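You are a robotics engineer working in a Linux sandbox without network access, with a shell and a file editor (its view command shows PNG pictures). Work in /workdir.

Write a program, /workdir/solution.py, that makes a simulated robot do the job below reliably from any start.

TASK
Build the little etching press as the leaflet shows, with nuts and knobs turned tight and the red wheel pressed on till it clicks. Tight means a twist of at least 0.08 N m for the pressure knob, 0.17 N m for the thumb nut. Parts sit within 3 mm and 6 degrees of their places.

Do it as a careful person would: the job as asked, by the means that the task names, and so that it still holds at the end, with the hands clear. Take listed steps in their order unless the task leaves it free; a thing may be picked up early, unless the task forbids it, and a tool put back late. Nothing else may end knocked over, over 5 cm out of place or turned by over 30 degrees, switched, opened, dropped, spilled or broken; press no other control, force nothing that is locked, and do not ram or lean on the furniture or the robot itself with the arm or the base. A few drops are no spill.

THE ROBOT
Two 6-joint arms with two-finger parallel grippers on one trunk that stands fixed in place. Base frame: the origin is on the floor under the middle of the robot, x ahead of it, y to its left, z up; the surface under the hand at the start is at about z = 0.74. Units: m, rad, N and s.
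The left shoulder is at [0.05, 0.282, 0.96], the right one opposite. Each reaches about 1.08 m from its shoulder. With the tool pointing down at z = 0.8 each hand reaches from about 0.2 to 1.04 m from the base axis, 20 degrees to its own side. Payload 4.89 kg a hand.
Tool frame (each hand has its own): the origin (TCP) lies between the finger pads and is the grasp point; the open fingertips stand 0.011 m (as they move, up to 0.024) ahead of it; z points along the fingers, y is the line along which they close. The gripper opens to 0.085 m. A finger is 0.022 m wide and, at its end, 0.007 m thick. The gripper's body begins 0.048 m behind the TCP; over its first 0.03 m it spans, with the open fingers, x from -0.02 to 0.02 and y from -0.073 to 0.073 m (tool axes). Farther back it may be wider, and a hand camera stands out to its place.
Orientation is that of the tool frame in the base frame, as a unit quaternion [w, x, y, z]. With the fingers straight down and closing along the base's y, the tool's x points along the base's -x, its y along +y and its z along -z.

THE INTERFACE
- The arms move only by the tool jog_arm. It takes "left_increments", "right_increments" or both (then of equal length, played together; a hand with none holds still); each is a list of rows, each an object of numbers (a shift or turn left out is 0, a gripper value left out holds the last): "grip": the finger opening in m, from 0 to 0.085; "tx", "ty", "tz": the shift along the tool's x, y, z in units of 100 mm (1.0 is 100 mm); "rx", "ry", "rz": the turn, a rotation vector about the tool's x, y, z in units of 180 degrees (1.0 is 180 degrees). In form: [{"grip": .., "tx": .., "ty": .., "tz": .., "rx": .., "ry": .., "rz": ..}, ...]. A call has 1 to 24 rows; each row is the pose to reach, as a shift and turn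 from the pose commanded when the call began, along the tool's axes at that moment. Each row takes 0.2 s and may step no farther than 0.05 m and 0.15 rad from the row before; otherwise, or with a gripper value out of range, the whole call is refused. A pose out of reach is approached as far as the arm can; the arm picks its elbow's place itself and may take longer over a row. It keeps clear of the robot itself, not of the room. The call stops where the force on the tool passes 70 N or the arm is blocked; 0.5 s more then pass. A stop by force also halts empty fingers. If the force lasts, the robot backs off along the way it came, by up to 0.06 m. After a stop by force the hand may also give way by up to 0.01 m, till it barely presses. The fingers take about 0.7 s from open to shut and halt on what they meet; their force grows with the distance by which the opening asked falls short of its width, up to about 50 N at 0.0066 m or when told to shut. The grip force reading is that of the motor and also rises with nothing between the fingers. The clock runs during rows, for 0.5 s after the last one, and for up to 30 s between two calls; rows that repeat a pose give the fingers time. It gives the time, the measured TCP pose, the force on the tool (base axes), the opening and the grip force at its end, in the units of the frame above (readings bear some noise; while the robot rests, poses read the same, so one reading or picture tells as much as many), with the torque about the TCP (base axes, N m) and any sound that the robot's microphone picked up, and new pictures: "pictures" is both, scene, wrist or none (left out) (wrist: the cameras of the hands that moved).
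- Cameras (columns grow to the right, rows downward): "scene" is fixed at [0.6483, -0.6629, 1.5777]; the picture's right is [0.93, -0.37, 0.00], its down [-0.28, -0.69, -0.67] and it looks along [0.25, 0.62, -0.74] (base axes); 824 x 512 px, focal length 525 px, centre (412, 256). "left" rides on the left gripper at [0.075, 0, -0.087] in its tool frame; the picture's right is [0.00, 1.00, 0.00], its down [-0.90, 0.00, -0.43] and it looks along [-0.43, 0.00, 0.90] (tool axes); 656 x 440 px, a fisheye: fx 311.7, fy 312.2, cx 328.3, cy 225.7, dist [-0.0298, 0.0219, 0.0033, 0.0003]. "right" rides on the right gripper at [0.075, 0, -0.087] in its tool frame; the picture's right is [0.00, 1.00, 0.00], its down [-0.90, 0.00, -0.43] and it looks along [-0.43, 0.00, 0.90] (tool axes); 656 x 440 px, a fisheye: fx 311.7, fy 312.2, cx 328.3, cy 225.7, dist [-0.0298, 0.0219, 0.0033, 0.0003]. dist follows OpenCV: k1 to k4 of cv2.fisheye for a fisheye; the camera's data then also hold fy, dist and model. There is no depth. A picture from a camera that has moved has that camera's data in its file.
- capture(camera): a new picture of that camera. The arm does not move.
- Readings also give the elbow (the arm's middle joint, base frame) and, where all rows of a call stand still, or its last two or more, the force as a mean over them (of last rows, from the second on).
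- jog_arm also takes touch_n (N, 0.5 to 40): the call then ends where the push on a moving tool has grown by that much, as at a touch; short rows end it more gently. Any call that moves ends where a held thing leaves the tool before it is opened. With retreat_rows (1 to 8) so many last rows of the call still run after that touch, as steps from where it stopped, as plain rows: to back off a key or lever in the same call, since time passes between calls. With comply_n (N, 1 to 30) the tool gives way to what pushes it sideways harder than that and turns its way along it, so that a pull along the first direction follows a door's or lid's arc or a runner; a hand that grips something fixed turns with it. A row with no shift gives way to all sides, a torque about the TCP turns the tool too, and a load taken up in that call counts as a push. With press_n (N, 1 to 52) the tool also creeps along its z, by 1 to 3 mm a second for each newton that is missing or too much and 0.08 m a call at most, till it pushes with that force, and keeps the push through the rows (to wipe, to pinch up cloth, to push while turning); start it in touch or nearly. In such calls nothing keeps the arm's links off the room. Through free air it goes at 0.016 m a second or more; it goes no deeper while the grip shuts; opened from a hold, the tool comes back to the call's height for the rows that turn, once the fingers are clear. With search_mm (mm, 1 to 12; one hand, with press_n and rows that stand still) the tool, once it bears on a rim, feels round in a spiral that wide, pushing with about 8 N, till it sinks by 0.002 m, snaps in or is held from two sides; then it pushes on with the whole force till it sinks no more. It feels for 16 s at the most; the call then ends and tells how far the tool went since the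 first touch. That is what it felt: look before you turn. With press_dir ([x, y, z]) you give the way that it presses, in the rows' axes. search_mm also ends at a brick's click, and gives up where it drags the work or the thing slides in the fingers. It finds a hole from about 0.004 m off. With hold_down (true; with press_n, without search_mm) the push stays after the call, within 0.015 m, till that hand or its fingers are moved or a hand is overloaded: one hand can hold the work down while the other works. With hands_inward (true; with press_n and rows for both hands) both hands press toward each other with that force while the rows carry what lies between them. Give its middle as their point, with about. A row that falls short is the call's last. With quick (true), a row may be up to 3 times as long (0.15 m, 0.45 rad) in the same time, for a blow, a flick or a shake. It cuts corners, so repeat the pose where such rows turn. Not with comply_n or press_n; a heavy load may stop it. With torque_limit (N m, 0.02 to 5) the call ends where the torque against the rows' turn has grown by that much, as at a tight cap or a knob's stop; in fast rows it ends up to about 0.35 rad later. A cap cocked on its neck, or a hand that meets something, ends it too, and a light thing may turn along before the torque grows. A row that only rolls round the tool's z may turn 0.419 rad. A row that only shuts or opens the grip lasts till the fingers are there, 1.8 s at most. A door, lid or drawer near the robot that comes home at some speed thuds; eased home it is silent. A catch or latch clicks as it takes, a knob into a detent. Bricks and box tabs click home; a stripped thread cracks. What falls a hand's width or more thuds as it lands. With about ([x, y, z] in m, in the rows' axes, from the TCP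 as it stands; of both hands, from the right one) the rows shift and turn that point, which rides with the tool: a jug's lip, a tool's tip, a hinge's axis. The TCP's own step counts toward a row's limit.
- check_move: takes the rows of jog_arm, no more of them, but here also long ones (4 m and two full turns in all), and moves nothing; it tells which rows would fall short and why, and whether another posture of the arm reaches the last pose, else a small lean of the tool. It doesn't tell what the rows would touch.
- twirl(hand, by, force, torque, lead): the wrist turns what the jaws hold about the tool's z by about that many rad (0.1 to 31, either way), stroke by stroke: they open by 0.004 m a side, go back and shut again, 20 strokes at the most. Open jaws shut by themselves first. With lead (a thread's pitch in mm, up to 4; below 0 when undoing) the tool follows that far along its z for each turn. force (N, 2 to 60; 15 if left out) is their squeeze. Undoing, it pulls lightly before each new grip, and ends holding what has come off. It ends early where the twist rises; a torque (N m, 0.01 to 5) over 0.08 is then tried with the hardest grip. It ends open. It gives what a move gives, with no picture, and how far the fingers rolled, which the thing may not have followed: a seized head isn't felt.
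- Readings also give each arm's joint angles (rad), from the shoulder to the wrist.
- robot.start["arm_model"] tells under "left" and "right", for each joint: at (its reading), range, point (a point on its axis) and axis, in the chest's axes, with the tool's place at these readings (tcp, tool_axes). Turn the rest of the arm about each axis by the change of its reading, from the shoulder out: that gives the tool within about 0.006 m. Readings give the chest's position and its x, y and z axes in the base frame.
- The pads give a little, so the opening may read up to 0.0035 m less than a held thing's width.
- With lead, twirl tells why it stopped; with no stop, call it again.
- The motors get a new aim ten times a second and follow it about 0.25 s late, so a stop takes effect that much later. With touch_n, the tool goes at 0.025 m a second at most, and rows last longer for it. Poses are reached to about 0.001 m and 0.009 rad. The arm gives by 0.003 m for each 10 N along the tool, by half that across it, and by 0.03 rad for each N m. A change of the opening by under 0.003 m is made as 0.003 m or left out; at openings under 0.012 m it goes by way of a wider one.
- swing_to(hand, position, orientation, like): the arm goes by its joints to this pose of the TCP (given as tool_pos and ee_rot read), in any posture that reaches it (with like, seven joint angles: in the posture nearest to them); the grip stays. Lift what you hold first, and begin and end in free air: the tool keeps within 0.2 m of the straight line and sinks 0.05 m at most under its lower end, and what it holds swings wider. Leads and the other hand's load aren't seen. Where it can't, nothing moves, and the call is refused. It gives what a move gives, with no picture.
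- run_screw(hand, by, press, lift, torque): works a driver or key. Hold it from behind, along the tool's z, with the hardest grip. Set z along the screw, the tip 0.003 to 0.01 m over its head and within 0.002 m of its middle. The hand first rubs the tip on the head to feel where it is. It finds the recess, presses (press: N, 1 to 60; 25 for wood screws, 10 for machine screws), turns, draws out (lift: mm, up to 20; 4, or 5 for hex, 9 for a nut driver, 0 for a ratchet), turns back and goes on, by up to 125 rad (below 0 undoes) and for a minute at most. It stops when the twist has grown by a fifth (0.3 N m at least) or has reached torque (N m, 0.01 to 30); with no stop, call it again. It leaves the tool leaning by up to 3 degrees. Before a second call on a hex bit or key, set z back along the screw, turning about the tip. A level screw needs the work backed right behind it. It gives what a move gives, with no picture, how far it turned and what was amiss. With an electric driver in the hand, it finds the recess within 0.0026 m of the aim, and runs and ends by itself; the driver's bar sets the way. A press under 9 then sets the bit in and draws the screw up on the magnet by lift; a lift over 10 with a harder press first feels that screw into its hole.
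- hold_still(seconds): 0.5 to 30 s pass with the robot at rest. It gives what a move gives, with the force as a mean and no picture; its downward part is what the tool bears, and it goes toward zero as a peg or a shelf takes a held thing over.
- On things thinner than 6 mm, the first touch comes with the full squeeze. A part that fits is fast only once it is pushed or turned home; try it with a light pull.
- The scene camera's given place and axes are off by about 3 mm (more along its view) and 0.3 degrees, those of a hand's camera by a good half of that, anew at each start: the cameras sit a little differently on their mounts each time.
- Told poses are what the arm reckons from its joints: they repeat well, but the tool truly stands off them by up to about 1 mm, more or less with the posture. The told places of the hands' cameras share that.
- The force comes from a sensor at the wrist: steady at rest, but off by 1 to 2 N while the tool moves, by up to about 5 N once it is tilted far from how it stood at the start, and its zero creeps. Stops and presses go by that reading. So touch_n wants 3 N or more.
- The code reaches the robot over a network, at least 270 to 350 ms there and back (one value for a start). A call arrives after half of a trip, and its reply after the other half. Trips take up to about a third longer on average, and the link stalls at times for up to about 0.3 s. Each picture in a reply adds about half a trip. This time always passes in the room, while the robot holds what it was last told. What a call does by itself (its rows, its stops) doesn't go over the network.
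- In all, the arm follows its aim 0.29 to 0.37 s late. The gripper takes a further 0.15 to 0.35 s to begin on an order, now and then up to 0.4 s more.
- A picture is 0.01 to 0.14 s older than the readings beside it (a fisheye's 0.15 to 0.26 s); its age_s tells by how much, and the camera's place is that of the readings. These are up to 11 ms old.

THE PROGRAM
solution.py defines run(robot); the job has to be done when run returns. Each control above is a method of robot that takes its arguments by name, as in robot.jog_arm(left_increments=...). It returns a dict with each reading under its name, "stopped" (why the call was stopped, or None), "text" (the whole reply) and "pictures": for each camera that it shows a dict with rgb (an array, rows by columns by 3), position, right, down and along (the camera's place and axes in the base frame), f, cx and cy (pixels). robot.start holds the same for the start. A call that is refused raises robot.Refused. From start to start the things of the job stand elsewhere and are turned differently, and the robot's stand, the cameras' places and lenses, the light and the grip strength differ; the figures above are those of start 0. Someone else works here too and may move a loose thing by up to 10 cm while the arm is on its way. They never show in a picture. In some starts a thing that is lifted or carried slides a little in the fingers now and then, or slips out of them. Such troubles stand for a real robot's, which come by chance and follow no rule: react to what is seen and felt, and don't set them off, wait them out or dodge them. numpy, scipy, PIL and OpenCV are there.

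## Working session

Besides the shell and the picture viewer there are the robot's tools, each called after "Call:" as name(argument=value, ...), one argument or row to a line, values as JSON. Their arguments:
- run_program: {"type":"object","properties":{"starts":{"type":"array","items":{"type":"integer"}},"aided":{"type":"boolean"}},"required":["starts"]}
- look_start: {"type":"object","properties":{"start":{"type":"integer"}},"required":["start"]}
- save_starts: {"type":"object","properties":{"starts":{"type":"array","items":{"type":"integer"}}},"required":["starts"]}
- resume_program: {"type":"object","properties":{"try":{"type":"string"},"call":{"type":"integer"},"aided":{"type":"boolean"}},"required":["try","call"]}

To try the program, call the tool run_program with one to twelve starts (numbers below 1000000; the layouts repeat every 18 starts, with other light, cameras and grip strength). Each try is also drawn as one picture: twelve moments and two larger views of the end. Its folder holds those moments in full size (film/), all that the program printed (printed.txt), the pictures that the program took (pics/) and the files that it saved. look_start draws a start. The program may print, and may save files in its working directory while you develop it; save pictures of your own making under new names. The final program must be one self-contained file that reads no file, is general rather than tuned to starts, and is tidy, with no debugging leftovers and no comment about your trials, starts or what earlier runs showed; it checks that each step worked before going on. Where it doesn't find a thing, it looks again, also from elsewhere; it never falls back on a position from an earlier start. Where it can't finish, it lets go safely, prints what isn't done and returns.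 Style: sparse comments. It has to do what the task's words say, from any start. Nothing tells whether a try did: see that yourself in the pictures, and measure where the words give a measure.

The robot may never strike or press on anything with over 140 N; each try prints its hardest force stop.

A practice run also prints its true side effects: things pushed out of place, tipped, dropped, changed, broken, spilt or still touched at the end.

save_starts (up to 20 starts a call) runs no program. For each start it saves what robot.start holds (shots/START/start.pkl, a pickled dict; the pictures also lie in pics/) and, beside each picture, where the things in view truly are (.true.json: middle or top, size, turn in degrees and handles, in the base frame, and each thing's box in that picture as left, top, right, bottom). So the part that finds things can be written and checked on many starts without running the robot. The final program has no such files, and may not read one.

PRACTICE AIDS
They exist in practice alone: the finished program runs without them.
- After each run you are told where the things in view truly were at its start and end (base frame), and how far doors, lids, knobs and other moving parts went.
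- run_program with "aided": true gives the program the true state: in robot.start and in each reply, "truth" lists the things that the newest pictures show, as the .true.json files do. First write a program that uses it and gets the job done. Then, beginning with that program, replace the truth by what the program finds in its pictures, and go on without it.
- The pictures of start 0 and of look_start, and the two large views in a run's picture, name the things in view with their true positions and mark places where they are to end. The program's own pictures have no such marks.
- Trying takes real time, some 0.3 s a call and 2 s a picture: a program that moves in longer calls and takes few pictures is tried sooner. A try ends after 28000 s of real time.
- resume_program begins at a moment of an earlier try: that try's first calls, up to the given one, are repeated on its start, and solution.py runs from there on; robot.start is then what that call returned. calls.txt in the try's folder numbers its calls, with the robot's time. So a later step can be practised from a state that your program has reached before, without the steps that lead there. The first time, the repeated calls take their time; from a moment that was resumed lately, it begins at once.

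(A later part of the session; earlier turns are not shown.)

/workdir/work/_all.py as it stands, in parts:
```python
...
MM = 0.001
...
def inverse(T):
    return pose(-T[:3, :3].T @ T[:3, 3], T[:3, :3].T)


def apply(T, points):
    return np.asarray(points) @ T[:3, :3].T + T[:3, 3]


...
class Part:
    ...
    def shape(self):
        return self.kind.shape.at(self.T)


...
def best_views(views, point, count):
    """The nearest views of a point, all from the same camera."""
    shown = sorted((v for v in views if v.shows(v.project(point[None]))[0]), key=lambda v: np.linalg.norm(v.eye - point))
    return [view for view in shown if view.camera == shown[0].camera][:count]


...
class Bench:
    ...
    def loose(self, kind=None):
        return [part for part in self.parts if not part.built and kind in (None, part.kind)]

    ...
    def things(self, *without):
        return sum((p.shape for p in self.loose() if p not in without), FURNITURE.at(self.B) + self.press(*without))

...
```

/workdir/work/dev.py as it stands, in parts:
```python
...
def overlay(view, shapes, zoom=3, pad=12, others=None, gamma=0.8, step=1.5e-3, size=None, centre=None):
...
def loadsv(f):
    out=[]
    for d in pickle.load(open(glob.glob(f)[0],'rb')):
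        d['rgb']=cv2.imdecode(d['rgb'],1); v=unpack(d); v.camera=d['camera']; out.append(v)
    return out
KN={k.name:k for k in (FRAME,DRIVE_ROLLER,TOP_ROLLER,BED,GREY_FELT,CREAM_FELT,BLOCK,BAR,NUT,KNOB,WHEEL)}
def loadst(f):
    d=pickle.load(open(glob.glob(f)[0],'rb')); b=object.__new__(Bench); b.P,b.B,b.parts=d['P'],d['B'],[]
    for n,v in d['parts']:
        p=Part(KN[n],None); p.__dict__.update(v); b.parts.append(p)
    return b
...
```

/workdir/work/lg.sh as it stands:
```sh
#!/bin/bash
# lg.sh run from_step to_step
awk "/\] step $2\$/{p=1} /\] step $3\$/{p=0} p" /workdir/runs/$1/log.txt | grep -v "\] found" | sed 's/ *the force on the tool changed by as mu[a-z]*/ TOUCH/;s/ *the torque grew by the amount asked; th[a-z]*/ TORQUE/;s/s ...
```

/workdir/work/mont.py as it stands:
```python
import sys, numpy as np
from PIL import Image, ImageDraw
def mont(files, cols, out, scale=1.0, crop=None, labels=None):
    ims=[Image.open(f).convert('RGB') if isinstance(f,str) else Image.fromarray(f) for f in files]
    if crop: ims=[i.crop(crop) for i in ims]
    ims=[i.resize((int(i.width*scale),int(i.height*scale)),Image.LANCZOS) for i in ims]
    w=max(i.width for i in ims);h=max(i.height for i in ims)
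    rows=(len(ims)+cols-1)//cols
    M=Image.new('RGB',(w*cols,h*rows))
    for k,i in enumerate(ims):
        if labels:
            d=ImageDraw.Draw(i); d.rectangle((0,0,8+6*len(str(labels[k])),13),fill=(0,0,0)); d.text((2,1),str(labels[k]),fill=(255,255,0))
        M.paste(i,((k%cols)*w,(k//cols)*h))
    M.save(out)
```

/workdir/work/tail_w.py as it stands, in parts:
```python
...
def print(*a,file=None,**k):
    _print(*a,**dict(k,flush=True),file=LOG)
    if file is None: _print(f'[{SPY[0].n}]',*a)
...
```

Call:
run_program(
  starts=[36,1050,1051,1071,46,48,49,53,55,57],
)

```text
start 36: the program ran to its end; ended at 1427 s after 368 calls; force stops 0; side effects: none; picture: runs/030_start36/film.png
truly, at the start (base frame, m): drive roller middle [0.906, -0.111, 0.765], turned -90.0 degrees; top roller middle [0.915, -0.181, 0.765], turned -90.0 degrees; press bed middle [0.867, 0.33, 0.761], turned -90.0 degrees; grey press felt middle [0.778, 0.33, 0.759], turned -90.0 degrees; cream press felt middle [0.693, 0.33, 0.759], turned -90.0 degrees; side frame middle [0.95, 0.395, 0.809], turned -90.0 degrees; bearing block middle [0.745, -0.048, 0.76], turned 136.0 degrees; bridge bar middle [0.818, -0.132, 0.755], turned 93.0 degrees; side frame middle [0.95, 0.26, 0.809], turned -90.0 degrees; bearing block middle [0.707, 0.101, 0.76], turned 94.0 degrees; bridge bar middle [0.782, -0.307, 0.755], turned 95.0 degrees; thumb nut middle [0.631, 0.046, 0.749], turned -87.0 degrees; thumb nut middle [0.67, -0.113, 0.755], turned 125.0 degrees; thumb nut middle [0.749, -0.224, 0.755], turned -90.0 degrees; thumb nut middle [0.843, -0.231, 0.755], turned -8.0 degrees; pressure knob middle [0.69, -0.23, 0.774], turned -90.0 degrees
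truly, at the end (base frame, m): drive roller middle [0.836, 0.06, 0.795], turned -90.0 degrees; top roller middle [0.915, -0.181, 0.765], turned -90.0 degrees; press bed middle [0.845, 0.059, 0.815], turned -90.0 degrees; grey press felt middle [0.845, 0.061, 0.821], turned 90.0 degrees; cream press felt middle [0.693, 0.33, 0.759], turned -90.0 degrees; side frame middle [0.8, 0.06, 0.821], turned 90.0 degrees; bearing block middle [0.745, -0.048, 0.76], turned 136.0 degrees; bridge bar middle [0.818, -0.132, 0.755], turned 93.0 degrees; side frame middle [0.89, 0.06, 0.821], turned -90.0 degrees; bearing block middle [0.707, 0.101, 0.76], turned 94.0 degrees; bridge bar middle [0.782, -0.307, 0.755], turned 95.0 degrees; thumb nut middle [0.631, 0.046, 0.748], turned -86.0 degrees; thumb nut middle [0.67, -0.113, 0.755], turned 125.0 degrees; thumb nut middle [0.749, -0.224, 0.755], turned -90.0 degrees; thumb nut middle [0.843, -0.231, 0.755], turned -8.0 degrees; pressure knob middle [0.69, -0.23, 0.774], turned -90.0 degrees
[127] cream felt: it is not to be seen
[187] cream felt: it is not to be seen
[247] cream felt: it is not to be seen
[307] cream felt: it is not to be seen
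[367] cream felt: it is not to be seen
[368] Not done: cream felt, top roller, bearing block, bearing block, bridge bar, bridge bar, thumb nut, thumb nut, thumb nut, thumb nut, pressure knob, pressure knob, red wheel
[368] cpu 450 time 1426.7

start 1050: the program ran to its end; ended at 1712 s after 542 calls; force stops 0; side effects: none; picture: runs/030_start1050/film.png
truly, at the start (base frame, m): drive roller middle [0.906, -0.061, 0.765], turned -90.0 degrees; top roller middle [0.915, -0.131, 0.765], turned -90.0 degrees; press bed middle [0.867, 0.38, 0.761], turned -90.0 degrees; grey press felt middle [0.778, 0.38, 0.759], turned -90.0 degrees; cream press felt middle [0.693, 0.38, 0.759], turned -90.0 degrees; side frame middle [0.95, 0.445, 0.809], turned -90.0 degrees; bearing block middle [0.651, -0.135, 0.76], turned 119.0 degrees; bridge bar middle [0.803, -0.08, 0.755], turned -90.0 degrees; side frame middle [0.95, 0.31, 0.809], turned -90.0 degrees; bearing block middle [0.652, -0.182, 0.76], turned 9.0 degrees; bridge bar middle [0.803, -0.218, 0.755], turned -90.0 degrees; thumb nut middle [0.652, 0.166, 0.755], turned -84.0 degrees; thumb nut middle [0.743, 0.106, 0.755], turned 8.0 degrees; thumb nut middle [0.887, -0.248, 0.755], turned 5.0 degrees; thumb nut middle [0.662, 0.062, 0.755], turned 175.0 degrees; pressure knob middle [0.648, 0.102, 0.757], turned -147.0 degrees
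truly, at the end (base frame, m): drive roller middle [0.838, 0.111, 0.795], turned -90.0 degrees; top roller middle [0.845, 0.111, 0.845], turned -90.0 degrees; press bed middle [0.845, 0.111, 0.815], turned -90.0 degrees; grey press felt middle [0.845, 0.111, 0.821], turned -90.0 degrees; cream press felt middle [0.845, 0.111, 0.826], turned -90.0 degrees; side frame middle [0.799, 0.111, 0.821], turned 90.0 degrees; bearing block middle [0.891, 0.111, 0.862], turned 90.0 degrees; bridge bar middle [0.889, 0.111, 0.886], turned -90.0 degrees; side frame middle [0.891, 0.111, 0.821], turned -90.0 degrees; bearing block middle [0.8, 0.111, 0.862], turned -90.0 degrees; bridge bar middle [0.801, 0.11, 0.886], turned -90.0 degrees; thumb nut middle [0.89, 0.071, 0.899], turned -83.0 degrees; thumb nut middle [0.89, 0.151, 0.899], turned 10.0 degrees; thumb nut middle [0.8, 0.071, 0.899], turned 40.0 degrees; thumb nut middle [0.8, 0.151, 0.899], turned -150.0 degrees; pressure knob middle [0.889, 0.111, 0.898], turned 175.0 degrees
[86] press bed: the fingers met something on their way to it
[187] bridge bar: the fingers did not take it as they should
[542] The press is built.
[542] cpu 186 time 1712.0

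start 1051: the program ran to its end; ended at 1636 s after 517 calls; force stops 0; side effects: none; picture: runs/030_start1051/film.png
truly, at the start (base frame, m): drive roller middle [0.906, -0.111, 0.765], turned -90.0 degrees; top roller middle [0.915, -0.181, 0.765], turned -90.0 degrees; press bed middle [0.867, 0.33, 0.761], turned -90.0 degrees; grey press felt middle [0.778, 0.33, 0.759], turned -90.0 degrees; cream press felt middle [0.693, 0.33, 0.759], turned -90.0 degrees; side frame middle [0.95, 0.395, 0.809], turned -90.0 degrees; bearing block middle [0.746, 0.129, 0.76], turned -87.0 degrees; bridge bar middle [0.721, 0.057, 0.755], turned -138.0 degrees; side frame middle [0.95, 0.26, 0.809], turned -90.0 degrees; bearing block middle [0.743, -0.268, 0.76], turned 165.0 degrees; bridge bar middle [0.837, -0.281, 0.755], turned -69.0 degrees; thumb nut middle [0.648, -0.001, 0.755], turned -22.0 degrees; thumb nut middle [0.723, -0.013, 0.755], turned -97.0 degrees; thumb nut middle [0.631, -0.185, 0.748], turned -77.0 degrees; thumb nut middle [0.627, -0.101, 0.752], turned -83.0 degrees; pressure knob middle [0.768, -0.174, 0.759], turned -157.0 degrees
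truly, at the end (base frame, m): drive roller middle [0.836, 0.062, 0.795], turned -91.0 degrees; top roller middle [0.845, 0.061, 0.845], turned -90.0 degrees; press bed middle [0.845, 0.061, 0.815], turned -90.0 degrees; grey press felt middle [0.845, 0.062, 0.821], turned 90.0 degrees; cream press felt middle [0.844, 0.061, 0.826], turned -90.0 degrees; side frame middle [0.8, 0.062, 0.821], turned 90.0 degrees; bearing block middle [0.8, 0.062, 0.862], turned -90.0 degrees; bridge bar middle [0.889, 0.062, 0.886], turned 90.0 degrees; side frame middle [0.889, 0.061, 0.821], turned -90.0 degrees; bearing block middle [0.889, 0.061, 0.862], turned 90.0 degrees; bridge bar middle [0.8, 0.061, 0.886], turned 90.0 degrees; thumb nut middle [0.89, 0.101, 0.899], turned -34.0 degrees; thumb nut middle [0.89, 0.021, 0.899], turned -77.0 degrees; thumb nut middle [0.8, 0.102, 0.899], turned -33.0 degrees; thumb nut middle [0.8, 0.022, 0.899], turned 171.0 degrees; pressure knob middle [0.889, 0.062, 0.898], turned -134.0 degrees
[158] bridge bar: the right arm was stopped in row 3 (right hand): the held thing left the tool; the commanded pose is now the measured one
[517] The press is built.
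[517] cpu 146 time 1635.6

start 1071: the program ran to its end; ended at 950 s after 296 calls; force stops 0; side effects: none; picture: runs/030_start1071/film.png
truly, at the start (base frame, m): drive roller middle [0.906, -0.061, 0.765], turned -90.0 degrees; top roller middle [0.915, -0.131, 0.765], turned -90.0 degrees; press bed middle [0.867, 0.38, 0.761], turned -90.0 degrees; grey press felt middle [0.778, 0.38, 0.759], turned -90.0 degrees; cream press felt middle [0.693, 0.38, 0.759], turned -90.0 degrees; side frame middle [0.95, 0.445, 0.809], turned -90.0 degrees; bearing block middle [0.607, 0.11, 0.751], turned 81.0 degrees; bridge bar middle [0.803, -0.08, 0.755], turned -90.0 degrees; side frame middle [0.95, 0.31, 0.809], turned -90.0 degrees; bearing block middle [0.739, 0.142, 0.76], turned -179.0 degrees; bridge bar middle [0.715, -0.201, 0.755], turned -91.0 degrees; thumb nut middle [0.651, -0.133, 0.755], turned 38.0 degrees; thumb nut middle [0.689, -0.023, 0.755], turned 47.0 degrees; thumb nut middle [0.744, 0.082, 0.755], turned -65.0 degrees; thumb nut middle [0.763, -0.191, 0.755], turned 26.0 degrees; pressure knob middle [0.848, -0.186, 0.759], turned 43.0 degrees
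truly, at the end (base frame, m): drive roller middle [0.835, 0.11, 0.795], turned -90.0 degrees; top roller middle [0.845, 0.11, 0.845], turned -90.0 degrees; press bed middle [0.846, 0.109, 0.815], turned -90.0 degrees; grey press felt middle [0.847, 0.109, 0.821], turned -90.0 degrees; cream press felt middle [0.847, 0.11, 0.826], turned -90.0 degrees; side frame middle [0.8, 0.11, 0.821], turned 91.0 degrees; bearing block middle [0.8, 0.111, 0.862], turned -89.0 degrees; bridge bar middle [0.891, 0.109, 0.886], turned -90.0 degrees; side frame middle [0.89, 0.111, 0.821], turned -90.0 degrees; bearing block middle [0.891, 0.111, 0.862], turned 90.0 degrees; bridge bar middle [0.761, -0.107, 0.758], turned -83.0 degrees; thumb nut middle [0.651, -0.133, 0.755], turned 38.0 degrees; thumb nut middle [0.689, -0.023, 0.755], turned 47.0 degrees; thumb nut middle [0.744, 0.082, 0.755], turned -65.0 degrees; thumb nut middle [0.683, 0.139, 0.755], turned 42.0 degrees; pressure knob middle [0.848, -0.186, 0.759], turned 43.0 degrees
[161] bridge bar: the left arm was stopped in row 3 (left hand): the held thing left the tool; the commanded pose is now the measured one
[203] bridge bar: the left arm was stopped in row 6 (left hand): the held thing left the tool; the commanded pose is now the measured one
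[234] bridge bar: no hand can get at it
[255] bridge bar: no hand can get at it
[275] bridge bar: no hand can get at it
[295] bridge bar: no hand can get at it
[296] Not done: bridge bar, thumb nut, thumb nut, thumb nut, thumb nut, pressure knob, pressure knob, red wheel
[296] cpu 193 time 949.8

start 46: the program ran to its end; ended at 2087 s after 658 calls; force stops 0; side effects: none; picture: runs/030_start46/film.png
truly, at the start (base frame, m): drive roller middle [0.906, -0.161, 0.765], turned -90.0 degrees; top roller middle [0.915, -0.231, 0.765], turned -90.0 degrees; press bed middle [0.867, 0.28, 0.761], turned -90.0 degrees; grey press felt middle [0.778, 0.28, 0.759], turned -90.0 degrees; cream press felt middle [0.693, 0.28, 0.759], turned -90.0 degrees; side frame middle [0.95, 0.345, 0.809], turned -90.0 degrees; bearing block middle [0.65, -0.343, 0.76], turned 1.0 degrees; bridge bar middle [0.803, -0.18, 0.755], turned -90.0 degrees; side frame middle [0.95, 0.21, 0.809], turned -90.0 degrees; bearing block middle [0.75, 0.049, 0.76], turned 110.0 degrees; bridge bar middle [0.652, -0.25, 0.755], turned 92.0 degrees; thumb nut middle [0.722, 0.005, 0.755], turned -89.0 degrees; thumb nut middle [0.667, 0.038, 0.755], turned 35.0 degrees; thumb nut middle [0.631, -0.14, 0.748], turned 74.0 degrees; thumb nut middle [0.861, -0.288, 0.755], turned 107.0 degrees; pressure knob middle [0.685, -0.024, 0.759], turned 61.0 degrees
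truly, at the end (base frame, m): drive roller middle [0.838, 0.01, 0.795], turned -90.0 degrees; top roller middle [0.847, 0.01, 0.845], turned -90.0 degrees; press bed middle [0.846, 0.01, 0.815], turned -90.0 degrees; grey press felt middle [0.847, 0.011, 0.821], turned -90.0 degrees; cream press felt middle [0.847, 0.01, 0.826], turned -90.0 degrees; side frame middle [0.801, 0.009, 0.821], turned -91.0 degrees; bearing block middle [0.89, 0.009, 0.864], turned -91.0 degrees; bridge bar middle [0.801, 0.01, 0.886], turned -90.0 degrees; side frame middle [0.891, 0.01, 0.821], turned -90.0 degrees; bearing block middle [0.801, 0.009, 0.864], turned 89.0 degrees; bridge bar middle [0.891, 0.01, 0.886], turned 90.0 degrees; thumb nut middle [0.891, 0.05, 0.899], turned -82.0 degrees; thumb nut middle [0.801, 0.05, 0.899], turned 37.0 degrees; thumb nut middle [0.801, -0.03, 0.899], turned 8.0 degrees; thumb nut middle [0.891, -0.03, 0.899], turned 130.0 degrees; pressure knob middle [0.891, 0.01, 0.898], turned 156.0 degrees
[93] cream felt: the right arm was stopped in row 3 (right hand): the held thing left the tool; the commanded pose is now the measured one
[144] bearing block: the left arm was stopped in row 8 (left hand): the held thing left the tool; the commanded pose is now the measured one
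[188] bearing block: it is not where it was
[255] bearing block: it does not go in
[658] The press is built.
[658] cpu 238 time 2087.1

start 48: the program ran to its end; ended at 2432 s after 736 calls; force stops 0; side effects: none; picture: runs/030_start48/film.png
truly, at the start (base frame, m): drive roller middle [0.906, -0.211, 0.765], turned -90.0 degrees; top roller middle [0.915, -0.281, 0.765], turned -90.0 degrees; press bed middle [0.867, 0.23, 0.761], turned -90.0 degrees; grey press felt middle [0.778, 0.23, 0.759], turned -90.0 degrees; cream press felt middle [0.693, 0.23, 0.759], turned -90.0 degrees; side frame middle [0.95, 0.295, 0.809], turned -90.0 degrees; bearing block middle [0.709, 0.069, 0.76], turned -147.0 degrees; bridge bar middle [0.649, -0.115, 0.755], turned -48.0 degrees; side frame middle [0.95, 0.16, 0.809], turned -90.0 degrees; bearing block middle [0.73, 0.017, 0.76], turned -100.0 degrees; bridge bar middle [0.763, -0.39, 0.755], turned 111.0 degrees; thumb nut middle [0.689, -0.003, 0.755], turned 104.0 degrees; thumb nut middle [0.644, -0.272, 0.755], turned 32.0 degrees; thumb nut middle [0.844, -0.409, 0.755], turned -176.0 degrees; thumb nut middle [0.755, -0.125, 0.755], turned -170.0 degrees; pressure knob middle [0.72, -0.199, 0.759], turned -168.0 degrees
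truly, at the end (base frame, m): drive roller middle [0.838, -0.04, 0.795], turned -90.0 degrees; top roller middle [0.847, -0.04, 0.845], turned -90.0 degrees; press bed middle [0.846, -0.039, 0.815], turned -90.0 degrees; grey press felt middle [0.846, -0.039, 0.821], turned -90.0 degrees; cream press felt middle [0.849, -0.04, 0.826], turned -90.0 degrees; side frame middle [0.801, -0.04, 0.821], turned -90.0 degrees; bearing block middle [0.802, -0.04, 0.862], turned -90.0 degrees; bridge bar middle [0.891, -0.039, 0.886], turned 90.0 degrees; side frame middle [0.891, -0.04, 0.821], turned -90.0 degrees; bearing block middle [0.892, -0.04, 0.862], turned 90.0 degrees; bridge bar middle [0.801, -0.04, 0.886], turned -90.0 degrees; thumb nut middle [0.801, 0.0, 0.899], turned 125.0 degrees; thumb nut middle [0.891, 0.0, 0.899], turned 40.0 degrees; thumb nut middle [0.801, -0.08, 0.899], turned -141.0 degrees; thumb nut middle [0.891, -0.08, 0.899], turned -177.0 degrees; pressure knob middle [0.891, -0.039, 0.898], turned 152.0 degrees
[96] cream felt: the fingers did not take it as they should
[157] cream felt: it is not to be seen
[207] bearing block: the right arm was stopped in row 10 (right hand): the held thing left the tool; the commanded pose is now the measured one
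[263] bearing block: it is not where it was
[654] pressure knob: the left arm was stopped in row 1 (left hand): the held thing left the tool; the commanded pose is now the measured one
[675] pressure knob: no hand can get at it
[695] pressure knob: no hand can get at it
[715] pressure knob: no hand can get at it
[735] pressure knob: no hand can get at it
[736] Not done: pressure knob, red wheel
[736] cpu 333 time 2432.3

start 49: the program ran to its end; ended at 1722 s after 543 calls; force stops 0; side effects: none; picture: runs/030_start49/film.png
truly, at the start (base frame, m): drive roller middle [0.906, -0.061, 0.765], turned -90.0 degrees; top roller middle [0.915, -0.131, 0.765], turned -90.0 degrees; press bed middle [0.867, 0.38, 0.761], turned -90.0 degrees; grey press felt middle [0.778, 0.38, 0.759], turned -90.0 degrees; cream press felt middle [0.693, 0.38, 0.759], turned -90.0 degrees; side frame middle [0.95, 0.445, 0.809], turned -90.0 degrees; bearing block middle [0.649, 0.131, 0.76], turned -51.0 degrees; bridge bar middle [0.744, 0.122, 0.755], turned 82.0 degrees; side frame middle [0.95, 0.31, 0.809], turned -90.0 degrees; bearing block middle [0.629, -0.116, 0.753], turned 162.0 degrees; bridge bar middle [0.803, -0.218, 0.755], turned -90.0 degrees; thumb nut middle [0.631, -0.045, 0.749], turned -129.0 degrees; thumb nut middle [0.848, -0.228, 0.755], turned 61.0 degrees; thumb nut middle [0.749, -0.09, 0.755], turned -76.0 degrees; thumb nut middle [0.71, -0.143, 0.755], turned -118.0 degrees; pressure knob middle [0.708, 0.045, 0.759], turned 142.0 degrees
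truly, at the end (base frame, m): drive roller middle [0.836, 0.11, 0.795], turned -90.0 degrees; top roller middle [0.844, 0.11, 0.845], turned -90.0 degrees; press bed middle [0.844, 0.11, 0.815], turned -90.0 degrees; grey press felt middle [0.848, 0.109, 0.821], turned -92.0 degrees; cream press felt middle [0.844, 0.109, 0.826], turned 90.0 degrees; side frame middle [0.799, 0.11, 0.821], turned 90.0 degrees; bearing block middle [0.89, 0.11, 0.862], turned -90.0 degrees; bridge bar middle [0.89, 0.11, 0.886], turned -90.0 degrees; side frame middle [0.889, 0.11, 0.821], turned -90.0 degrees; bearing block middle [0.799, 0.11, 0.862], turned 90.0 degrees; bridge bar middle [0.8, 0.11, 0.886], turned -90.0 degrees; thumb nut middle [0.8, 0.15, 0.899], turned -109.0 degrees; thumb nut middle [0.8, 0.07, 0.899], turned 100.0 degrees; thumb nut middle [0.89, 0.15, 0.899], turned -57.0 degrees; thumb nut middle [0.89, 0.07, 0.899], turned -33.0 degrees; pressure knob middle [0.8, 0.11, 0.898], turned -148.0 degrees
[104] cream felt: the left arm was stopped in row 3 (left hand): the held thing left the tool; the commanded pose is now the measured one
[162] bearing block: it is not where it was
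[543] The press is built.
[543] cpu 210 time 1722.2

start 53: the program ran to its end; ended at 1566 s after 504 calls; force stops 0; side effects: none; picture: runs/030_start53/film.png
truly, at the start (base frame, m): drive roller middle [0.906, -0.161, 0.765], turned -90.0 degrees; top roller middle [0.915, -0.231, 0.765], turned -90.0 degrees; press bed middle [0.867, 0.28, 0.761], turned -90.0 degrees; grey press felt middle [0.778, 0.28, 0.759], turned -90.0 degrees; cream press felt middle [0.693, 0.28, 0.759], turned -90.0 degrees; side frame middle [0.95, 0.345, 0.809], turned -90.0 degrees; bearing block middle [0.708, 0.07, 0.76], turned 130.0 degrees; bridge bar middle [0.807, -0.216, 0.755], turned -75.0 degrees; side frame middle [0.95, 0.21, 0.809], turned -90.0 degrees; bearing block middle [0.697, -0.043, 0.76], turned 31.0 degrees; bridge bar middle [0.836, -0.298, 0.755], turned 5.0 degrees; thumb nut middle [0.748, -0.11, 0.755], turned 105.0 degrees; thumb nut middle [0.853, -0.354, 0.755], turned -167.0 degrees; thumb nut middle [0.786, -0.343, 0.755], turned -25.0 degrees; thumb nut middle [0.642, -0.307, 0.755], turned -32.0 degrees; pressure knob middle [0.68, -0.123, 0.759], turned -119.0 degrees
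truly, at the end (base frame, m): drive roller middle [0.838, 0.011, 0.795], turned -91.0 degrees; top roller middle [0.845, 0.01, 0.845], turned -90.0 degrees; press bed middle [0.846, 0.011, 0.815], turned -90.0 degrees; grey press felt middle [0.846, 0.011, 0.821], turned -90.0 degrees; cream press felt middle [0.847, 0.01, 0.826], turned -90.0 degrees; side frame middle [0.8, 0.011, 0.821], turned -90.0 degrees; bearing block middle [0.891, 0.011, 0.862], turned 90.0 degrees; bridge bar middle [0.801, 0.011, 0.886], turned 90.0 degrees; side frame middle [0.891, 0.011, 0.821], turned -90.0 degrees; bearing block middle [0.801, 0.011, 0.862], turned 90.0 degrees; bridge bar middle [0.891, 0.01, 0.886], turned 91.0 degrees; thumb nut middle [0.891, -0.03, 0.899], turned 106.0 degrees; thumb nut middle [0.801, -0.03, 0.899], turned -142.0 degrees; thumb nut middle [0.801, 0.05, 0.899], turned 12.0 degrees; thumb nut middle [0.891, 0.05, 0.899], turned -36.0 degrees; pressure knob middle [0.891, 0.01, 0.898], turned -155.0 degrees
[504] The press is built.
[504] cpu 122 time 1566.3

start 55: the program ran to its end; ended at 1579 s after 495 calls; force stops 0; side effects: none; picture: runs/030_start55/film.png
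truly, at the start (base frame, m): drive roller middle [0.906, -0.211, 0.765], turned -90.0 degrees; top roller middle [0.915, -0.281, 0.765], turned -90.0 degrees; press bed middle [0.867, 0.23, 0.761], turned -90.0 degrees; grey press felt middle [0.778, 0.23, 0.759], turned -90.0 degrees; cream press felt middle [0.693, 0.23, 0.759], turned -90.0 degrees; side frame middle [0.95, 0.295, 0.809], turned -90.0 degrees; bearing block middle [0.699, -0.097, 0.76], turned -158.0 degrees; bridge bar middle [0.803, -0.23, 0.755], turned -90.0 degrees; side frame middle [0.95, 0.16, 0.809], turned -90.0 degrees; bearing block middle [0.718, -0.221, 0.76], turned 94.0 degrees; bridge bar middle [0.708, -0.168, 0.755], turned 1.0 degrees; thumb nut middle [0.643, -0.068, 0.755], turned -176.0 degrees; thumb nut middle [0.73, -0.322, 0.755], turned -17.0 degrees; thumb nut middle [0.641, -0.374, 0.755], turned -51.0 degrees; thumb nut middle [0.641, -0.309, 0.755], turned -15.0 degrees; pressure knob middle [0.788, -0.376, 0.759], turned -135.0 degrees
truly, at the end (base frame, m): drive roller middle [0.839, -0.04, 0.795], turned -91.0 degrees; top roller middle [0.846, -0.041, 0.845], turned -90.0 degrees; press bed middle [0.847, -0.04, 0.815], turned -90.0 degrees; grey press felt middle [0.847, -0.04, 0.821], turned -90.0 degrees; cream press felt middle [0.848, -0.041, 0.826], turned -90.0 degrees; side frame middle [0.802, -0.04, 0.821], turned -90.0 degrees; bearing block middle [0.892, -0.041, 0.862], turned -90.0 degrees; bridge bar middle [0.8, -0.041, 0.886], turned -90.0 degrees; side frame middle [0.892, -0.041, 0.821], turned -90.0 degrees; bearing block middle [0.801, -0.04, 0.862], turned 90.0 degrees; bridge bar middle [0.892, -0.041, 0.886], turned 90.0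 degrees; thumb nut middle [0.801, 0.0, 0.899], turned -172.0 degrees; thumb nut middle [0.801, -0.08, 0.899], turned -8.0 degrees; thumb nut middle [0.891, -0.081, 0.899], turned -20.0 degrees; thumb nut middle [0.891, -0.001, 0.899], turned 10.0 degrees; pressure knob middle [0.8, -0.041, 0.898], turned -172.0 degrees
[117] bearing block: it is not where it was
[495] The press is built.
[495] cpu 146 time 1579.0

start 57: the program ran to its end; ended at 1109 s after 282 calls; force stops 0; side effects: none; picture: runs/030_start57/film.png
truly, at the start (base frame, m): drive roller middle [0.906, -0.061, 0.765], turned -90.0 degrees; top roller middle [0.915, -0.131, 0.765], turned -90.0 degrees; press bed middle [0.867, 0.38, 0.761], turned -90.0 degrees; grey press felt middle [0.778, 0.38, 0.759], turned -90.0 degrees; cream press felt middle [0.693, 0.38, 0.759], turned -90.0 degrees; side frame middle [0.95, 0.445, 0.809], turned -90.0 degrees; bearing block middle [0.675, 0.169, 0.76], turned -94.0 degrees; bridge bar middle [0.803, -0.08, 0.755], turned -90.0 degrees; side frame middle [0.95, 0.31, 0.809], turned -90.0 degrees; bearing block middle [0.617, -0.038, 0.751], turned 90.0 degrees; bridge bar middle [0.826, -0.258, 0.755], turned -32.0 degrees; thumb nut middle [0.671, 0.106, 0.755], turned -179.0 degrees; thumb nut middle [0.728, 0.044, 0.755], turned 25.0 degrees; thumb nut middle [0.699, -0.112, 0.755], turned 163.0 degrees; thumb nut middle [0.751, -0.005, 0.755], turned -24.0 degrees; pressure knob middle [0.647, -0.145, 0.757], turned 159.0 degrees
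truly, at the end (base frame, m): drive roller middle [0.906, -0.061, 0.765], turned -90.0 degrees; top roller middle [0.915, -0.131, 0.765], turned -90.0 degrees; press bed middle [0.86, 0.38, 0.761], turned -92.0 degrees; grey press felt middle [0.776, 0.38, 0.759], turned -90.0 degrees; cream press felt middle [0.693, 0.38, 0.759], turned -90.0 degrees; side frame middle [0.877, 0.401, 0.772], turned -112.0 degrees; bearing block middle [0.675, 0.169, 0.76], turned -94.0 degrees; bridge bar middle [0.803, -0.08, 0.755], turned -90.0 degrees; side frame middle [0.89, 0.11, 0.821], turned -90.0 degrees; bearing block middle [0.617, -0.038, 0.751], turned 90.0 degrees; bridge bar middle [0.826, -0.258, 0.755], turned -32.0 degrees; thumb nut middle [0.671, 0.106, 0.755], turned -179.0 degrees; thumb nut middle [0.728, 0.044, 0.755], turned 25.0 degrees; thumb nut middle [0.699, -0.112, 0.755], turned 163.0 degrees; thumb nut middle [0.751, -0.005, 0.755], turned -24.0 degrees; pressure knob middle [0.647, -0.145, 0.757], turned 159.0 degrees
[41] side frame: the left arm was stopped in row 9 (left hand): the held thing left the tool; the commanded pose is now the measured one
[101] side frame: it is not to be seen
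[161] side frame: it is not to be seen
[221] side frame: it is not to be seen
[281] side frame: it is not to be seen
[282] Not done: side frame, drive roller, press bed, grey felt, cream felt, top roller, bearing block, bearing block, bridge bar, bridge bar, thumb nut, thumb nut, thumb nut, thumb nut, pressure knob, pressure knob, red wheel
[282] cpu 350 time 1109.0
```

```bash
cd /workdir/work
./lg.sh 030_start1071 9 11 | grep -v "] press"; echo; ./lg.sh 030_start48 16 17 | grep -v "] press"; echo; ./lg.sh 030_start57 1 2 | head -12; for s in 1050 1051 46 49 53 55; do grep -E "touched|pushed" ../runs/030_start$s/log.txt | cut -d']' -f2- | sed 's/\[ */[/g; s/  */ /g' | tr '\n' ';'; echo; done
```

```text
[156 472s] step 9
[156 472s] plan bridge bar 1.93 left [8, 8] [ 0.   17.25 29.52] [34, 25]
[157 478s] hover bridge bar 0.63 [0.47 0.09 0.  ] 0.09
[160 484s] closed 18.00 18.00 [-0.23 -0.04 -0.29] [-0.8 -0.8  0.8]
bridge bar: the left arm was the held thing left the tool
[161 486s] trouble
[182 545s] stock 9 9 ['bridge bar']
[182 545s] step 9
[182 545s] plan bridge bar 2.06 left [15, 15] [ 0.    6.58 30.54] [34, 25]
[185 585s] hover bridge bar 0.78 [0.41 0.02 0.  ] 0.01
[188 590s] closed 18.00 18.00 [ 0.75  0.22 -0.06] [-1.1 -0.3  1. ]
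[190 597s] held 0.70 0.70 [-0.22  0.03 -0.23] [-0.01  0.07  0.06]
[192 602s] lowered TOUCH [-0.15  0.18  4.87] [-1.2 -0.6  1.5] [ 0.06 -0.18  0.06]
[193 603s] lowered None [-0.35 -1.02 -1.33] [-3.  -2.   5.7] [ 0.25 -0.2   0.  ]
[196 606s] inspect 0.32 [ 0.    0.   -2.41] 0.00
[196 606s] step 10
[196 606s] plan bridge bar 4.61 left [0, 0] [ 0.   54.   26.41] [34, 25]
[198 615s] hover bridge bar 0.63 [0.43 1.01 0.  ] 0.19
[201 621s] closed 18.00 18.00 [ 0.56 -0.14 -0.58] [-0.8 -0.7  1. ]
bridge bar: the left arm was the held thing left the tool
[203 625s] trouble
[224 684s] stock 8 8 ['bridge bar']
[224 684s] step 10
[224 684s] aside thumb nut 2.21 right [np.float64(0.0001620618913188485), np.float64(0.0001620618913188485)] [-160.    30.   -11.9
[225 716s] hover thumb nut 0.52 [ 0.91 -0.25  0.  ] 0.00
[228 722s] closed 24.50 24.40 [0.14 0.12 0.21] [0.7 0.5 0.7]
[230 728s] held 0.58 0.58 [-1.15 -0.03  1.2 ] [ 0.    0.89 -0.  ]
[232 732s] lowered None [ 0.13 -0.42 -1.28] [-1.  -0.9  6. ] [-0.04  0.05  0.  ]
bridge bar: no hand can get at it
[234 735s] trouble
[255 801s] stock 8 8 []
[255 801s] step 10
bridge bar: no hand can get at it
[255 801s] trouble
[275 869s] stock 8 8 []
[275 869s] step 10
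bridge bar: no hand can get at it
[275 869s] trouble
[295 935s] stock 8 8 []
[295 935s] step 10
bridge bar: no hand can get at it
[295 935s] trouble
Not done: bridge bar, thumb nut, thumb nut, thumb nut, thumb nut, pressure knob, pressure knob, red wheel
cpu 193 time 949.8

[646 2125s] step 16
[646 2125s] plan pressure knob 3.42 left [36, 38] [  0.   -11.08  54.18] [43, 34]
[649 2143s] hover pressure knob 0.73 [ 1.7  -0.73  0.  ] 0.79
[652 2150s] closed 26.70 26.60 [-1.35 -0.51  0.86] [-0.4  0.8  1.1]
pressure knob: the left arm was the held thing left the tool
[654 2155s] trouble
[675 2218s] stock 2 2 ['pressure knob']
[675 2218s] step 16
pressure knob: no hand can get at it
[675 2218s] trouble
[695 2297s] stock 2 2 []
[695 2297s] step 16
pressure knob: no hand can get at it
[695 2297s] trouble
[715 2360s] stock 2 2 []
[715 2360s] step 16
pressure knob: no hand can get at it
[715 2360s] trouble
[735 2422s] stock 2 2 []
[735 2422s] step 16
pressure knob: no hand can get at it
[735 2422s] trouble
Not done: pressure knob, red wheel
cpu 333 time 2432.3

[35 127s] step 1
[35 127s] plan side frame 2.52 left [0, 0] [  0.     0.   113.49] [30, 21]
[36 131s] hover side frame 0.72 [ 0.94 -0.11  0.  ] 0.34
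[39 137s] closed 14.10 14.00 [ 0.27 -0.04 -0.03] [ 0.4 -0.1  1. ]
side frame: the left arm was the held thing left the tool
[41 141s] trouble
[61 196s] stock 14 17 ['side frame', 'press bed', 'top roller', 'bearing block']
[81 279s] stock 15 17 ['side frame', 'press bed', 'bearing block']
[101 361s] stock 15 17 ['side frame', 'press bed', 'top roller']
[101 361s] step 1
side frame: it is not to be seen
[101 361s] trouble
 touched [-0.47 -0.14 -0.05] [-0.7 0.4 -0.5] None; pushed 16 [0.5 0.9 0. ] [-14.1 -2.2 0.1] None; pushed 22 [0.8 0.9 0.1] [-20.9 -2.5 0.5] None; pushed 28 [1. 1.1 0.1] [-27.4 -4.3 2.2] None; pushed 34 [2.3 0.8 0.5] [-32.2 -7.1 1.6] snap;
 touched [-1.29 -0.87 -1.43] [3.3 2.9 -1.4] None; pushed 16 [2. 0.9 0.3] [-16.2 -1.3 -1.5] snap;
 touched [-1.19 0.5 0.33] [-0.5 1.9 2.6] None; pushed 16 [1.6 0.2 0.6] [-14.8 1.3 5.8] snap;
 touched [-0.67 -0.21 0.44] [-2. -3.3 -0.3] None; pushed 16 [0.6 0.4 0.1] [-15.2 -5.3 0.2] None; pushed 22 [1.6 0.1 0.4] [-22.2 -7.4 2.6] snap;
 touched [-0.87 0.1 0.43] [-3. -1.7 -2.1] None; pushed 16 [0.7 0.2 0.1] [-16. -3.2 0.3] None; pushed 22 [0.9 0.2 0.2] [-22.2 -3.2 0.8] None; pushed 28 [1.1 0.3 0.2] [-26.4 -4.4 1.1] None; pushed 34 [1.4 0.6 0.2] [-34.2 -5.9 1.8] None; touched [1.01 0.75 0.2 ] [1.1 -0.1 2.6] None; pushed 40 [3.1 0.2 0.7] [-36.3 -9.2 1.7] snap;
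 touched [-0.99 -0.3 -0.86] [-1.4 -0.4 0. ] None; pushed 16 [0.5 0.1 0.3] [-15.8 -3.5 0.8] None; pushed 22 [0.8 0.2 0.4] [-22.3 -3.9 1. ] None; pushed 28 [2.2 0. 0.8] [-25.4 -4.5 1. ] snap;
```

View /workdir/runs/030_start57/film.png

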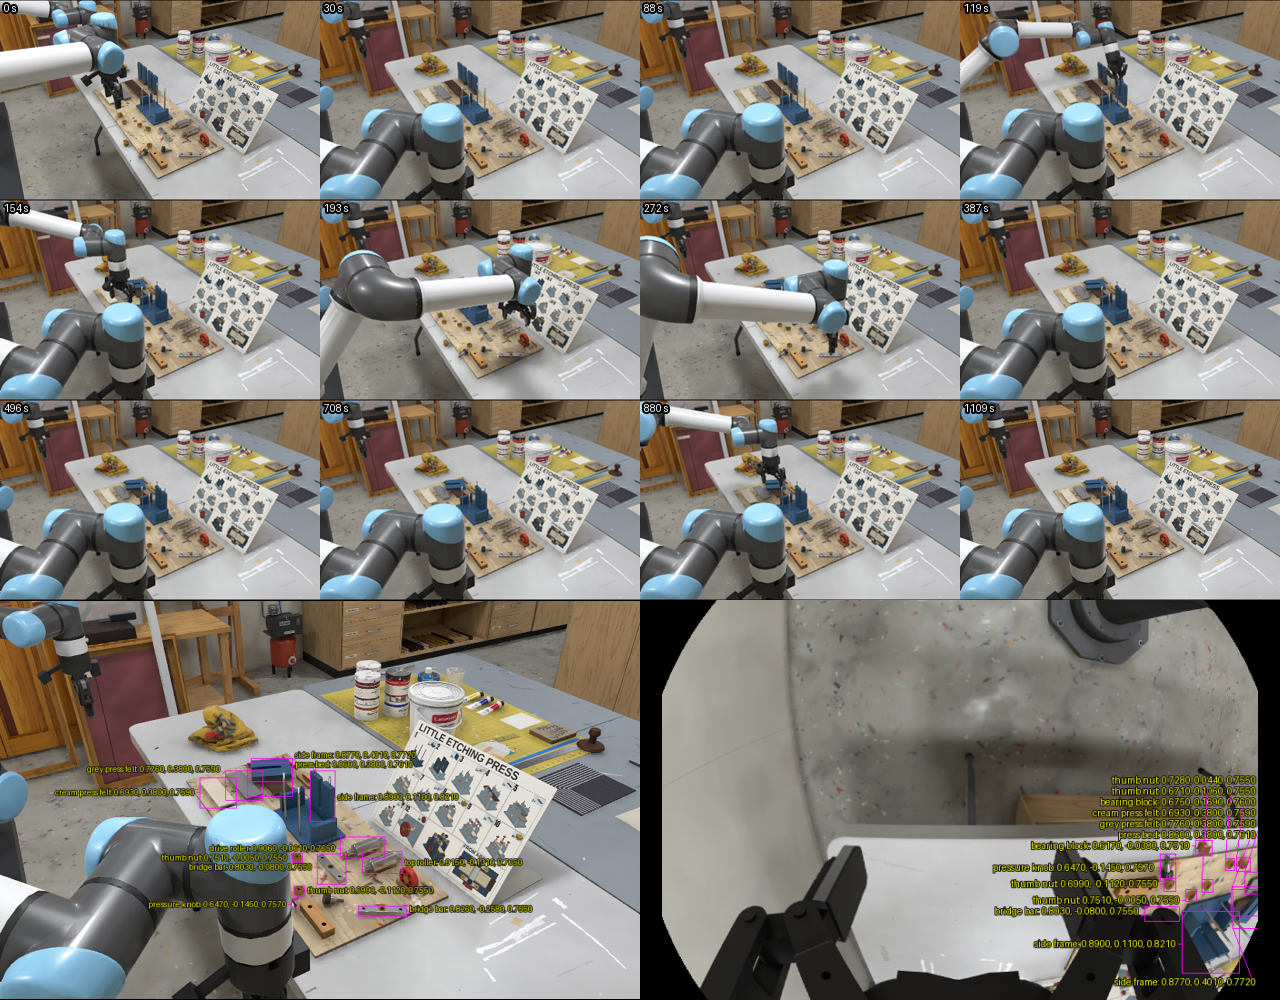

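```bash
cd /workdir/work; export OMP_NUM_THREADS=1 OPENBLAS_NUM_THREADS=1; cat > t_show.py <<'E'
"""t_show.py RUN call kindname : survey views around the loose parts of a kind"""
from dev import *
run,n,name=sys.argv[1],int(sys.argv[2]),sys.argv[3]
b=loadst(f'/workdir/runs/{run}/st_{n:03d}_step*'); views=loadsv(sorted(f for f in glob.glob(f'/workdir/runs/{run}/survey_*') if int(f[-7:-4])<=n)[-1])
ims=[]
for p in b.loose(KN[name]):
    print(name,(apply(inverse(b.B),p.middle)/MM).round(),'z axis',(inverse(b.B)@p.T)[:3,2].round(2),'y',(inverse(b.B)@p.T)[:3,1].round(2))
    for v in best_views(views,p.middle,3)[::2]:
        ims.append(overlay(v,[p.shape],pad=45,size=(390,390),others=b.things(p)))
W=np.zeros((390,390*len(ims),3),np.uint8)
for k,im in enumerate(ims): W[:im.shape[0],k*390:k*390+im.shape[1]]=im[:390,:390]
Image.fromarray(W).save(sys.argv[4])
E
python3 t_show.py 030_start1071 255 "bridge bar" /tmp/a.png; python3 t_show.py 030_start48 675 "pressure knob" /tmp/b.png; python3 -c "
from PIL import Image
a,b=Image.open('/tmp/a.png'),Image.open('/tmp/b.png'); m=Image.new('RGB',(a.width+b.width,390)); m.paste(a,(0,0)); m.paste(b,(a.width,0)); m.save('/tmp/m.png')"; ./lg.sh 030_start46 7 9 | grep -v "] press" | cut -c1-120
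```

```text
bridge bar [ -84. -217.   -3.] z axis [0.99 0.12 0.  ] y [ 0.12 -0.99  0.  ]
pressure knob [ -67. -179.    4.] z axis [-0. -0. -1.] y [-0.98  0.22  0.  ]
[136 425s] step 7
[136 425s] plan bearing block 2.38 left [30, 30] [ 0.   17.85 31.91] [37, 28]
[139 438s] hover bearing block 0.63 [ 0.39 -0.76  0.  ] 0.71
[142 444s] closed 21.20 21.00 [ 0.59  0.34 -0.82] [1.  1.2 2.5]
bearing block: the left arm was the held thing left the tool
[144 449s] trouble
[164 504s] stock 11 11 ['bearing block']
[164 504s] step 7
[164 504s] plan bearing block 2.71 right [30, 30] [ 0.   17.85 31.91] [37, 28]
[165 530s] hover bearing block 0.71 [0.34 0.32 0.  ] 0.16
[168 535s] closed 21.20 21.00 [ 0.56 -0.49  0.1 ] [-1.1 -1.7 -0.6]
[170 543s] held 0.59 0.59 [0.39 0.01 0.72] [-0.03 -0.33  0.03]
[172 548s] lowered TOUCH [ 0.7  -0.11  0.06] [-0.5  0.9  0.7] [-0.05  0.11  0.05]
[175 550s] inspect 0.53 [0.   0.   0.19] 0.00
[175 550s] step 8
[175 550s] aside bearing block 3.87 right [np.float64(44.999928414198656), np.float64(45.0000000000696)] [ -54.   -360.3
[177 567s] hover bearing block 0.41 [ 0.66 -0.13  0.  ] 0.48
[177 567s] rests 0.41
[180 575s] closed 21.20 21.00 [ 0.07 -0.12 -0.14] [1.4 2.5 3.1]
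[183 587s] held 0.69 0.61 [-3.39  0.24  4.03] [-0.03  7.3   0.04]
[185 592s] lowered None [-0.23  0.1  -1.99] [-1.  -0.7  3.8] [ 0.29  0.15 -0.03]
[187 595s] plan bearing block 3.82 right [52, 38] [ 0.   21.54 30.82] [37, 28]
[188 602s] hover bearing block 0.60 [ 2.48 -4.84  0.  ] 0.19
bearing block: it is not where it was
[188 602s] trouble
[208 657s] stock 10 10 ['bearing block', 'thumb nut']
[208 657s] step 8
[208 657s] plan bearing block 3.82 right [52, 38] [  0.   -21.54  30.82] [37, 28]
[209 687s] hover bearing block 0.45 [-0.03 -0.09  0.  ] 1.65
[209 687s] rests 0.55
[212 695s] closed 21.20 21.00 [ 0.45 -0.41  0.44] [-1.  -1.2 -2. ]
[215 706s] held 0.50 0.41 [-5.31 -0.28  4.8 ] [ 0.02  7.99 -0.02]
[217 710s] lowered TOUCH [ 0.71 -0.16 27.76] [-0.3  0.4  0. ] [ 0.02  0.   -0.01]
[218 712s] lowered TOUCH [ 1.11 -0.56 27.66] [0.2 0.3 0.2] [0.03 0.05 0.05]
[219 719s] searched [-0.69  3.54 17.36] [-0.4  0.5 -0.2] it sank and bears again, or is held from two sides
[220 720s] lowered TOUCH [-0.59  3.44 17.36] [ 0.2  1.1 -0.1] [0.03 0.04 0.07]
[221 721s] lowered TOUCH [-0.69  3.44 17.36] [ 0.7  1.5 -0.2] [-0.04  0.04  0.02]
[222 728s] searched [-1.39  3.54 16.86] [ 1.1  1.3 -0.5] it sank and bears again, or is held from two sides
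[223 730s] lowered TOUCH [-0.99  3.54 16.86] [1.4 0.7 0.3] [0.03 0.08 0.06]
[225 732s] held 0.52 0.52 [-0.87  0.11 -0.4 ] [-0.01  4.02  0.  ]
[227 736s] lowered TOUCH [-0.23 -0.14 29.37] [-0.3  0.4 -0.3] [ 0.1   0.   -0.01]
[228 737s] lowered TOUCH [-0.23 -0.24 29.37] [0.  0.5 0.4] [0.06 0.02 0.02]
[229 742s] searched [-0.13  2.76 18.47] [ 0.1  0.7 -0.1] it sank and bears again, or is held from two sides
[230 743s] lowered TOUCH [-0.13  2.66 18.47] [0.3 0.8 0.9] [0.04 0.03 0.05]
[231 744s] lowered TOUCH [-0.13  2.66 18.47] [ 0.5  0.6 -0.1] [0.01 0.03 0.01]
[232 762s] searched [ 0.77  5.36 17.07] [-12.   -7.5   8.3] None
[233 763s] lowered TOUCH [ 0.97  5.56 16.57] [-0.4  0.2  0. ] [ 0.11  0.02 -0.03]
[234 765s] lowered TOUCH [ 0.67  5.46 16.57] [-0.5  0.5 -0.4] [0.15 0.04 0.  ]
[236 768s] held 0.55 0.55 [-1.47 -0.09 -0.43] [-0.01  0.69  0.04]
[238 771s] lowered TOUCH [ 1.04  0.36 28.34] [-0.5 -0.1  0.4] [ 0.08 -0.02 -0.03]
[239 772s] lowered TOUCH [ 0.64  0.06 28.24] [-0.1  0.   0. ] [0.13 0.01 0.03]
[240 780s] searched [ 0.14  4.86 17.54] [ 0.7  0.8 -0.7] it sank and bears again, or is held from two sides
[241 782s] lowered TOUCH [ 0.24  4.86 17.54] [-0.1  0.7 -0.2] [ 0.01 -0.01  0.01]
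[242 783s] lowered TOUCH [ 0.34  4.76 17.44] [0.1 0.5 0. ] [0.06 0.04 0.05]
[243 789s] searched [-1.06  5.06 17.14] [ 1.   1.4 -0.6] it sank and bears again, or is held from two sides
[244 790s] lowered TOUCH [-0.66  4.86 16.94] [ 1.1  0.  -0.3] [0.09 0.02 0.03]
[246 793s] held 0.56 0.56 [-0.49  0.04  0.01] [ 0.01  0.57 -0.02]
[248 797s] lowered TOUCH [-0.37 -0.02 29.39] [ 0.1 -0.1  0.1] [0.09 0.04 0.04]
[249 798s] lowered TOUCH [-0.27 -0.22 29.39] [-0.2  0.2 -0.4] [ 0.11  0.01 -0.01]
[250 805s] searched [-0.47  5.78 16.99] [ 0.7  0.5 -0.5] it sank and bears again, or is held from two sides
[251 806s] lowered TOUCH [-0.37  5.78 16.79] [ 0.   0.6 -1.2] [0.14 0.   0.01]
[252 808s] lowered TOUCH [-0.37  5.88 16.59] [ 0.4  0.3 -0.4] [0.11 0.   0.03]
[253 814s] searched [-1.27  5.78 16.29] [ 1.   1.2 -1.1] it sank and bears again, or is held from two sides
[254 815s] lowered TOUCH [-0.97  5.78 16.19] [ 0.9  0.8 -0.6] [0.08 0.   0.04]
bearing block: it does not go in
[255 816s] trouble
[257 826s] held 0.57 0.57 [-1.54  0.4   0.58] [-0.05  1.45  0.02]
[259 830s] lowered TOUCH [-0.26  0.2  -0.91] [-0.8 -0.9 -0.4] [ 0.24  0.05 -0.11]
[281 888s] stock 10 10 ['bearing block']
[281 888s] step 8
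[281 888s] plan bearing block 3.88 right [52, 38] [  0.   -21.54  30.82] [37, 28]
[282 912s] hover bearing block 0.55 [ 1.11 -2.85  0.  ] 0.52
[285 917s] closed 21.20 21.00 [-0.28  0.1  -0.34] [-1.  -0.8 -2.1]
[288 928s] held 0.46 0.46 [0.   0.17 0.65] [-0.03  1.71  0.01]
[290 932s] lowered TOUCH [-0.57  0.42  3.35] [0.8 0.2 0.7] [0.01 0.03 0.02]
[291 934s] lowered TOUCH [-0.57  0.32  3.25] [0.7 0.3 0.9] [0.02 0.03 0.02]
[292 951s] searched [-1.67 -0.88  2.25] [3.2 2.2 5. ] None
[293 953s] lowered TOUCH [-1.57 -0.88  2.35] [1. 2. 1.] [-0.02  0.01  0.02]
[294 970s] searched [ 0.43 -1.08  1.95] [-2.8  0.8  7.5] None
[295 972s] lowered TOUCH [ 0.63 -1.08  2.15] [0.5 0.4 0.5] [0.14 0.04 0.04]
[298 975s] inspect 0.50 [ 0.    0.   -2.12] 0.00
```

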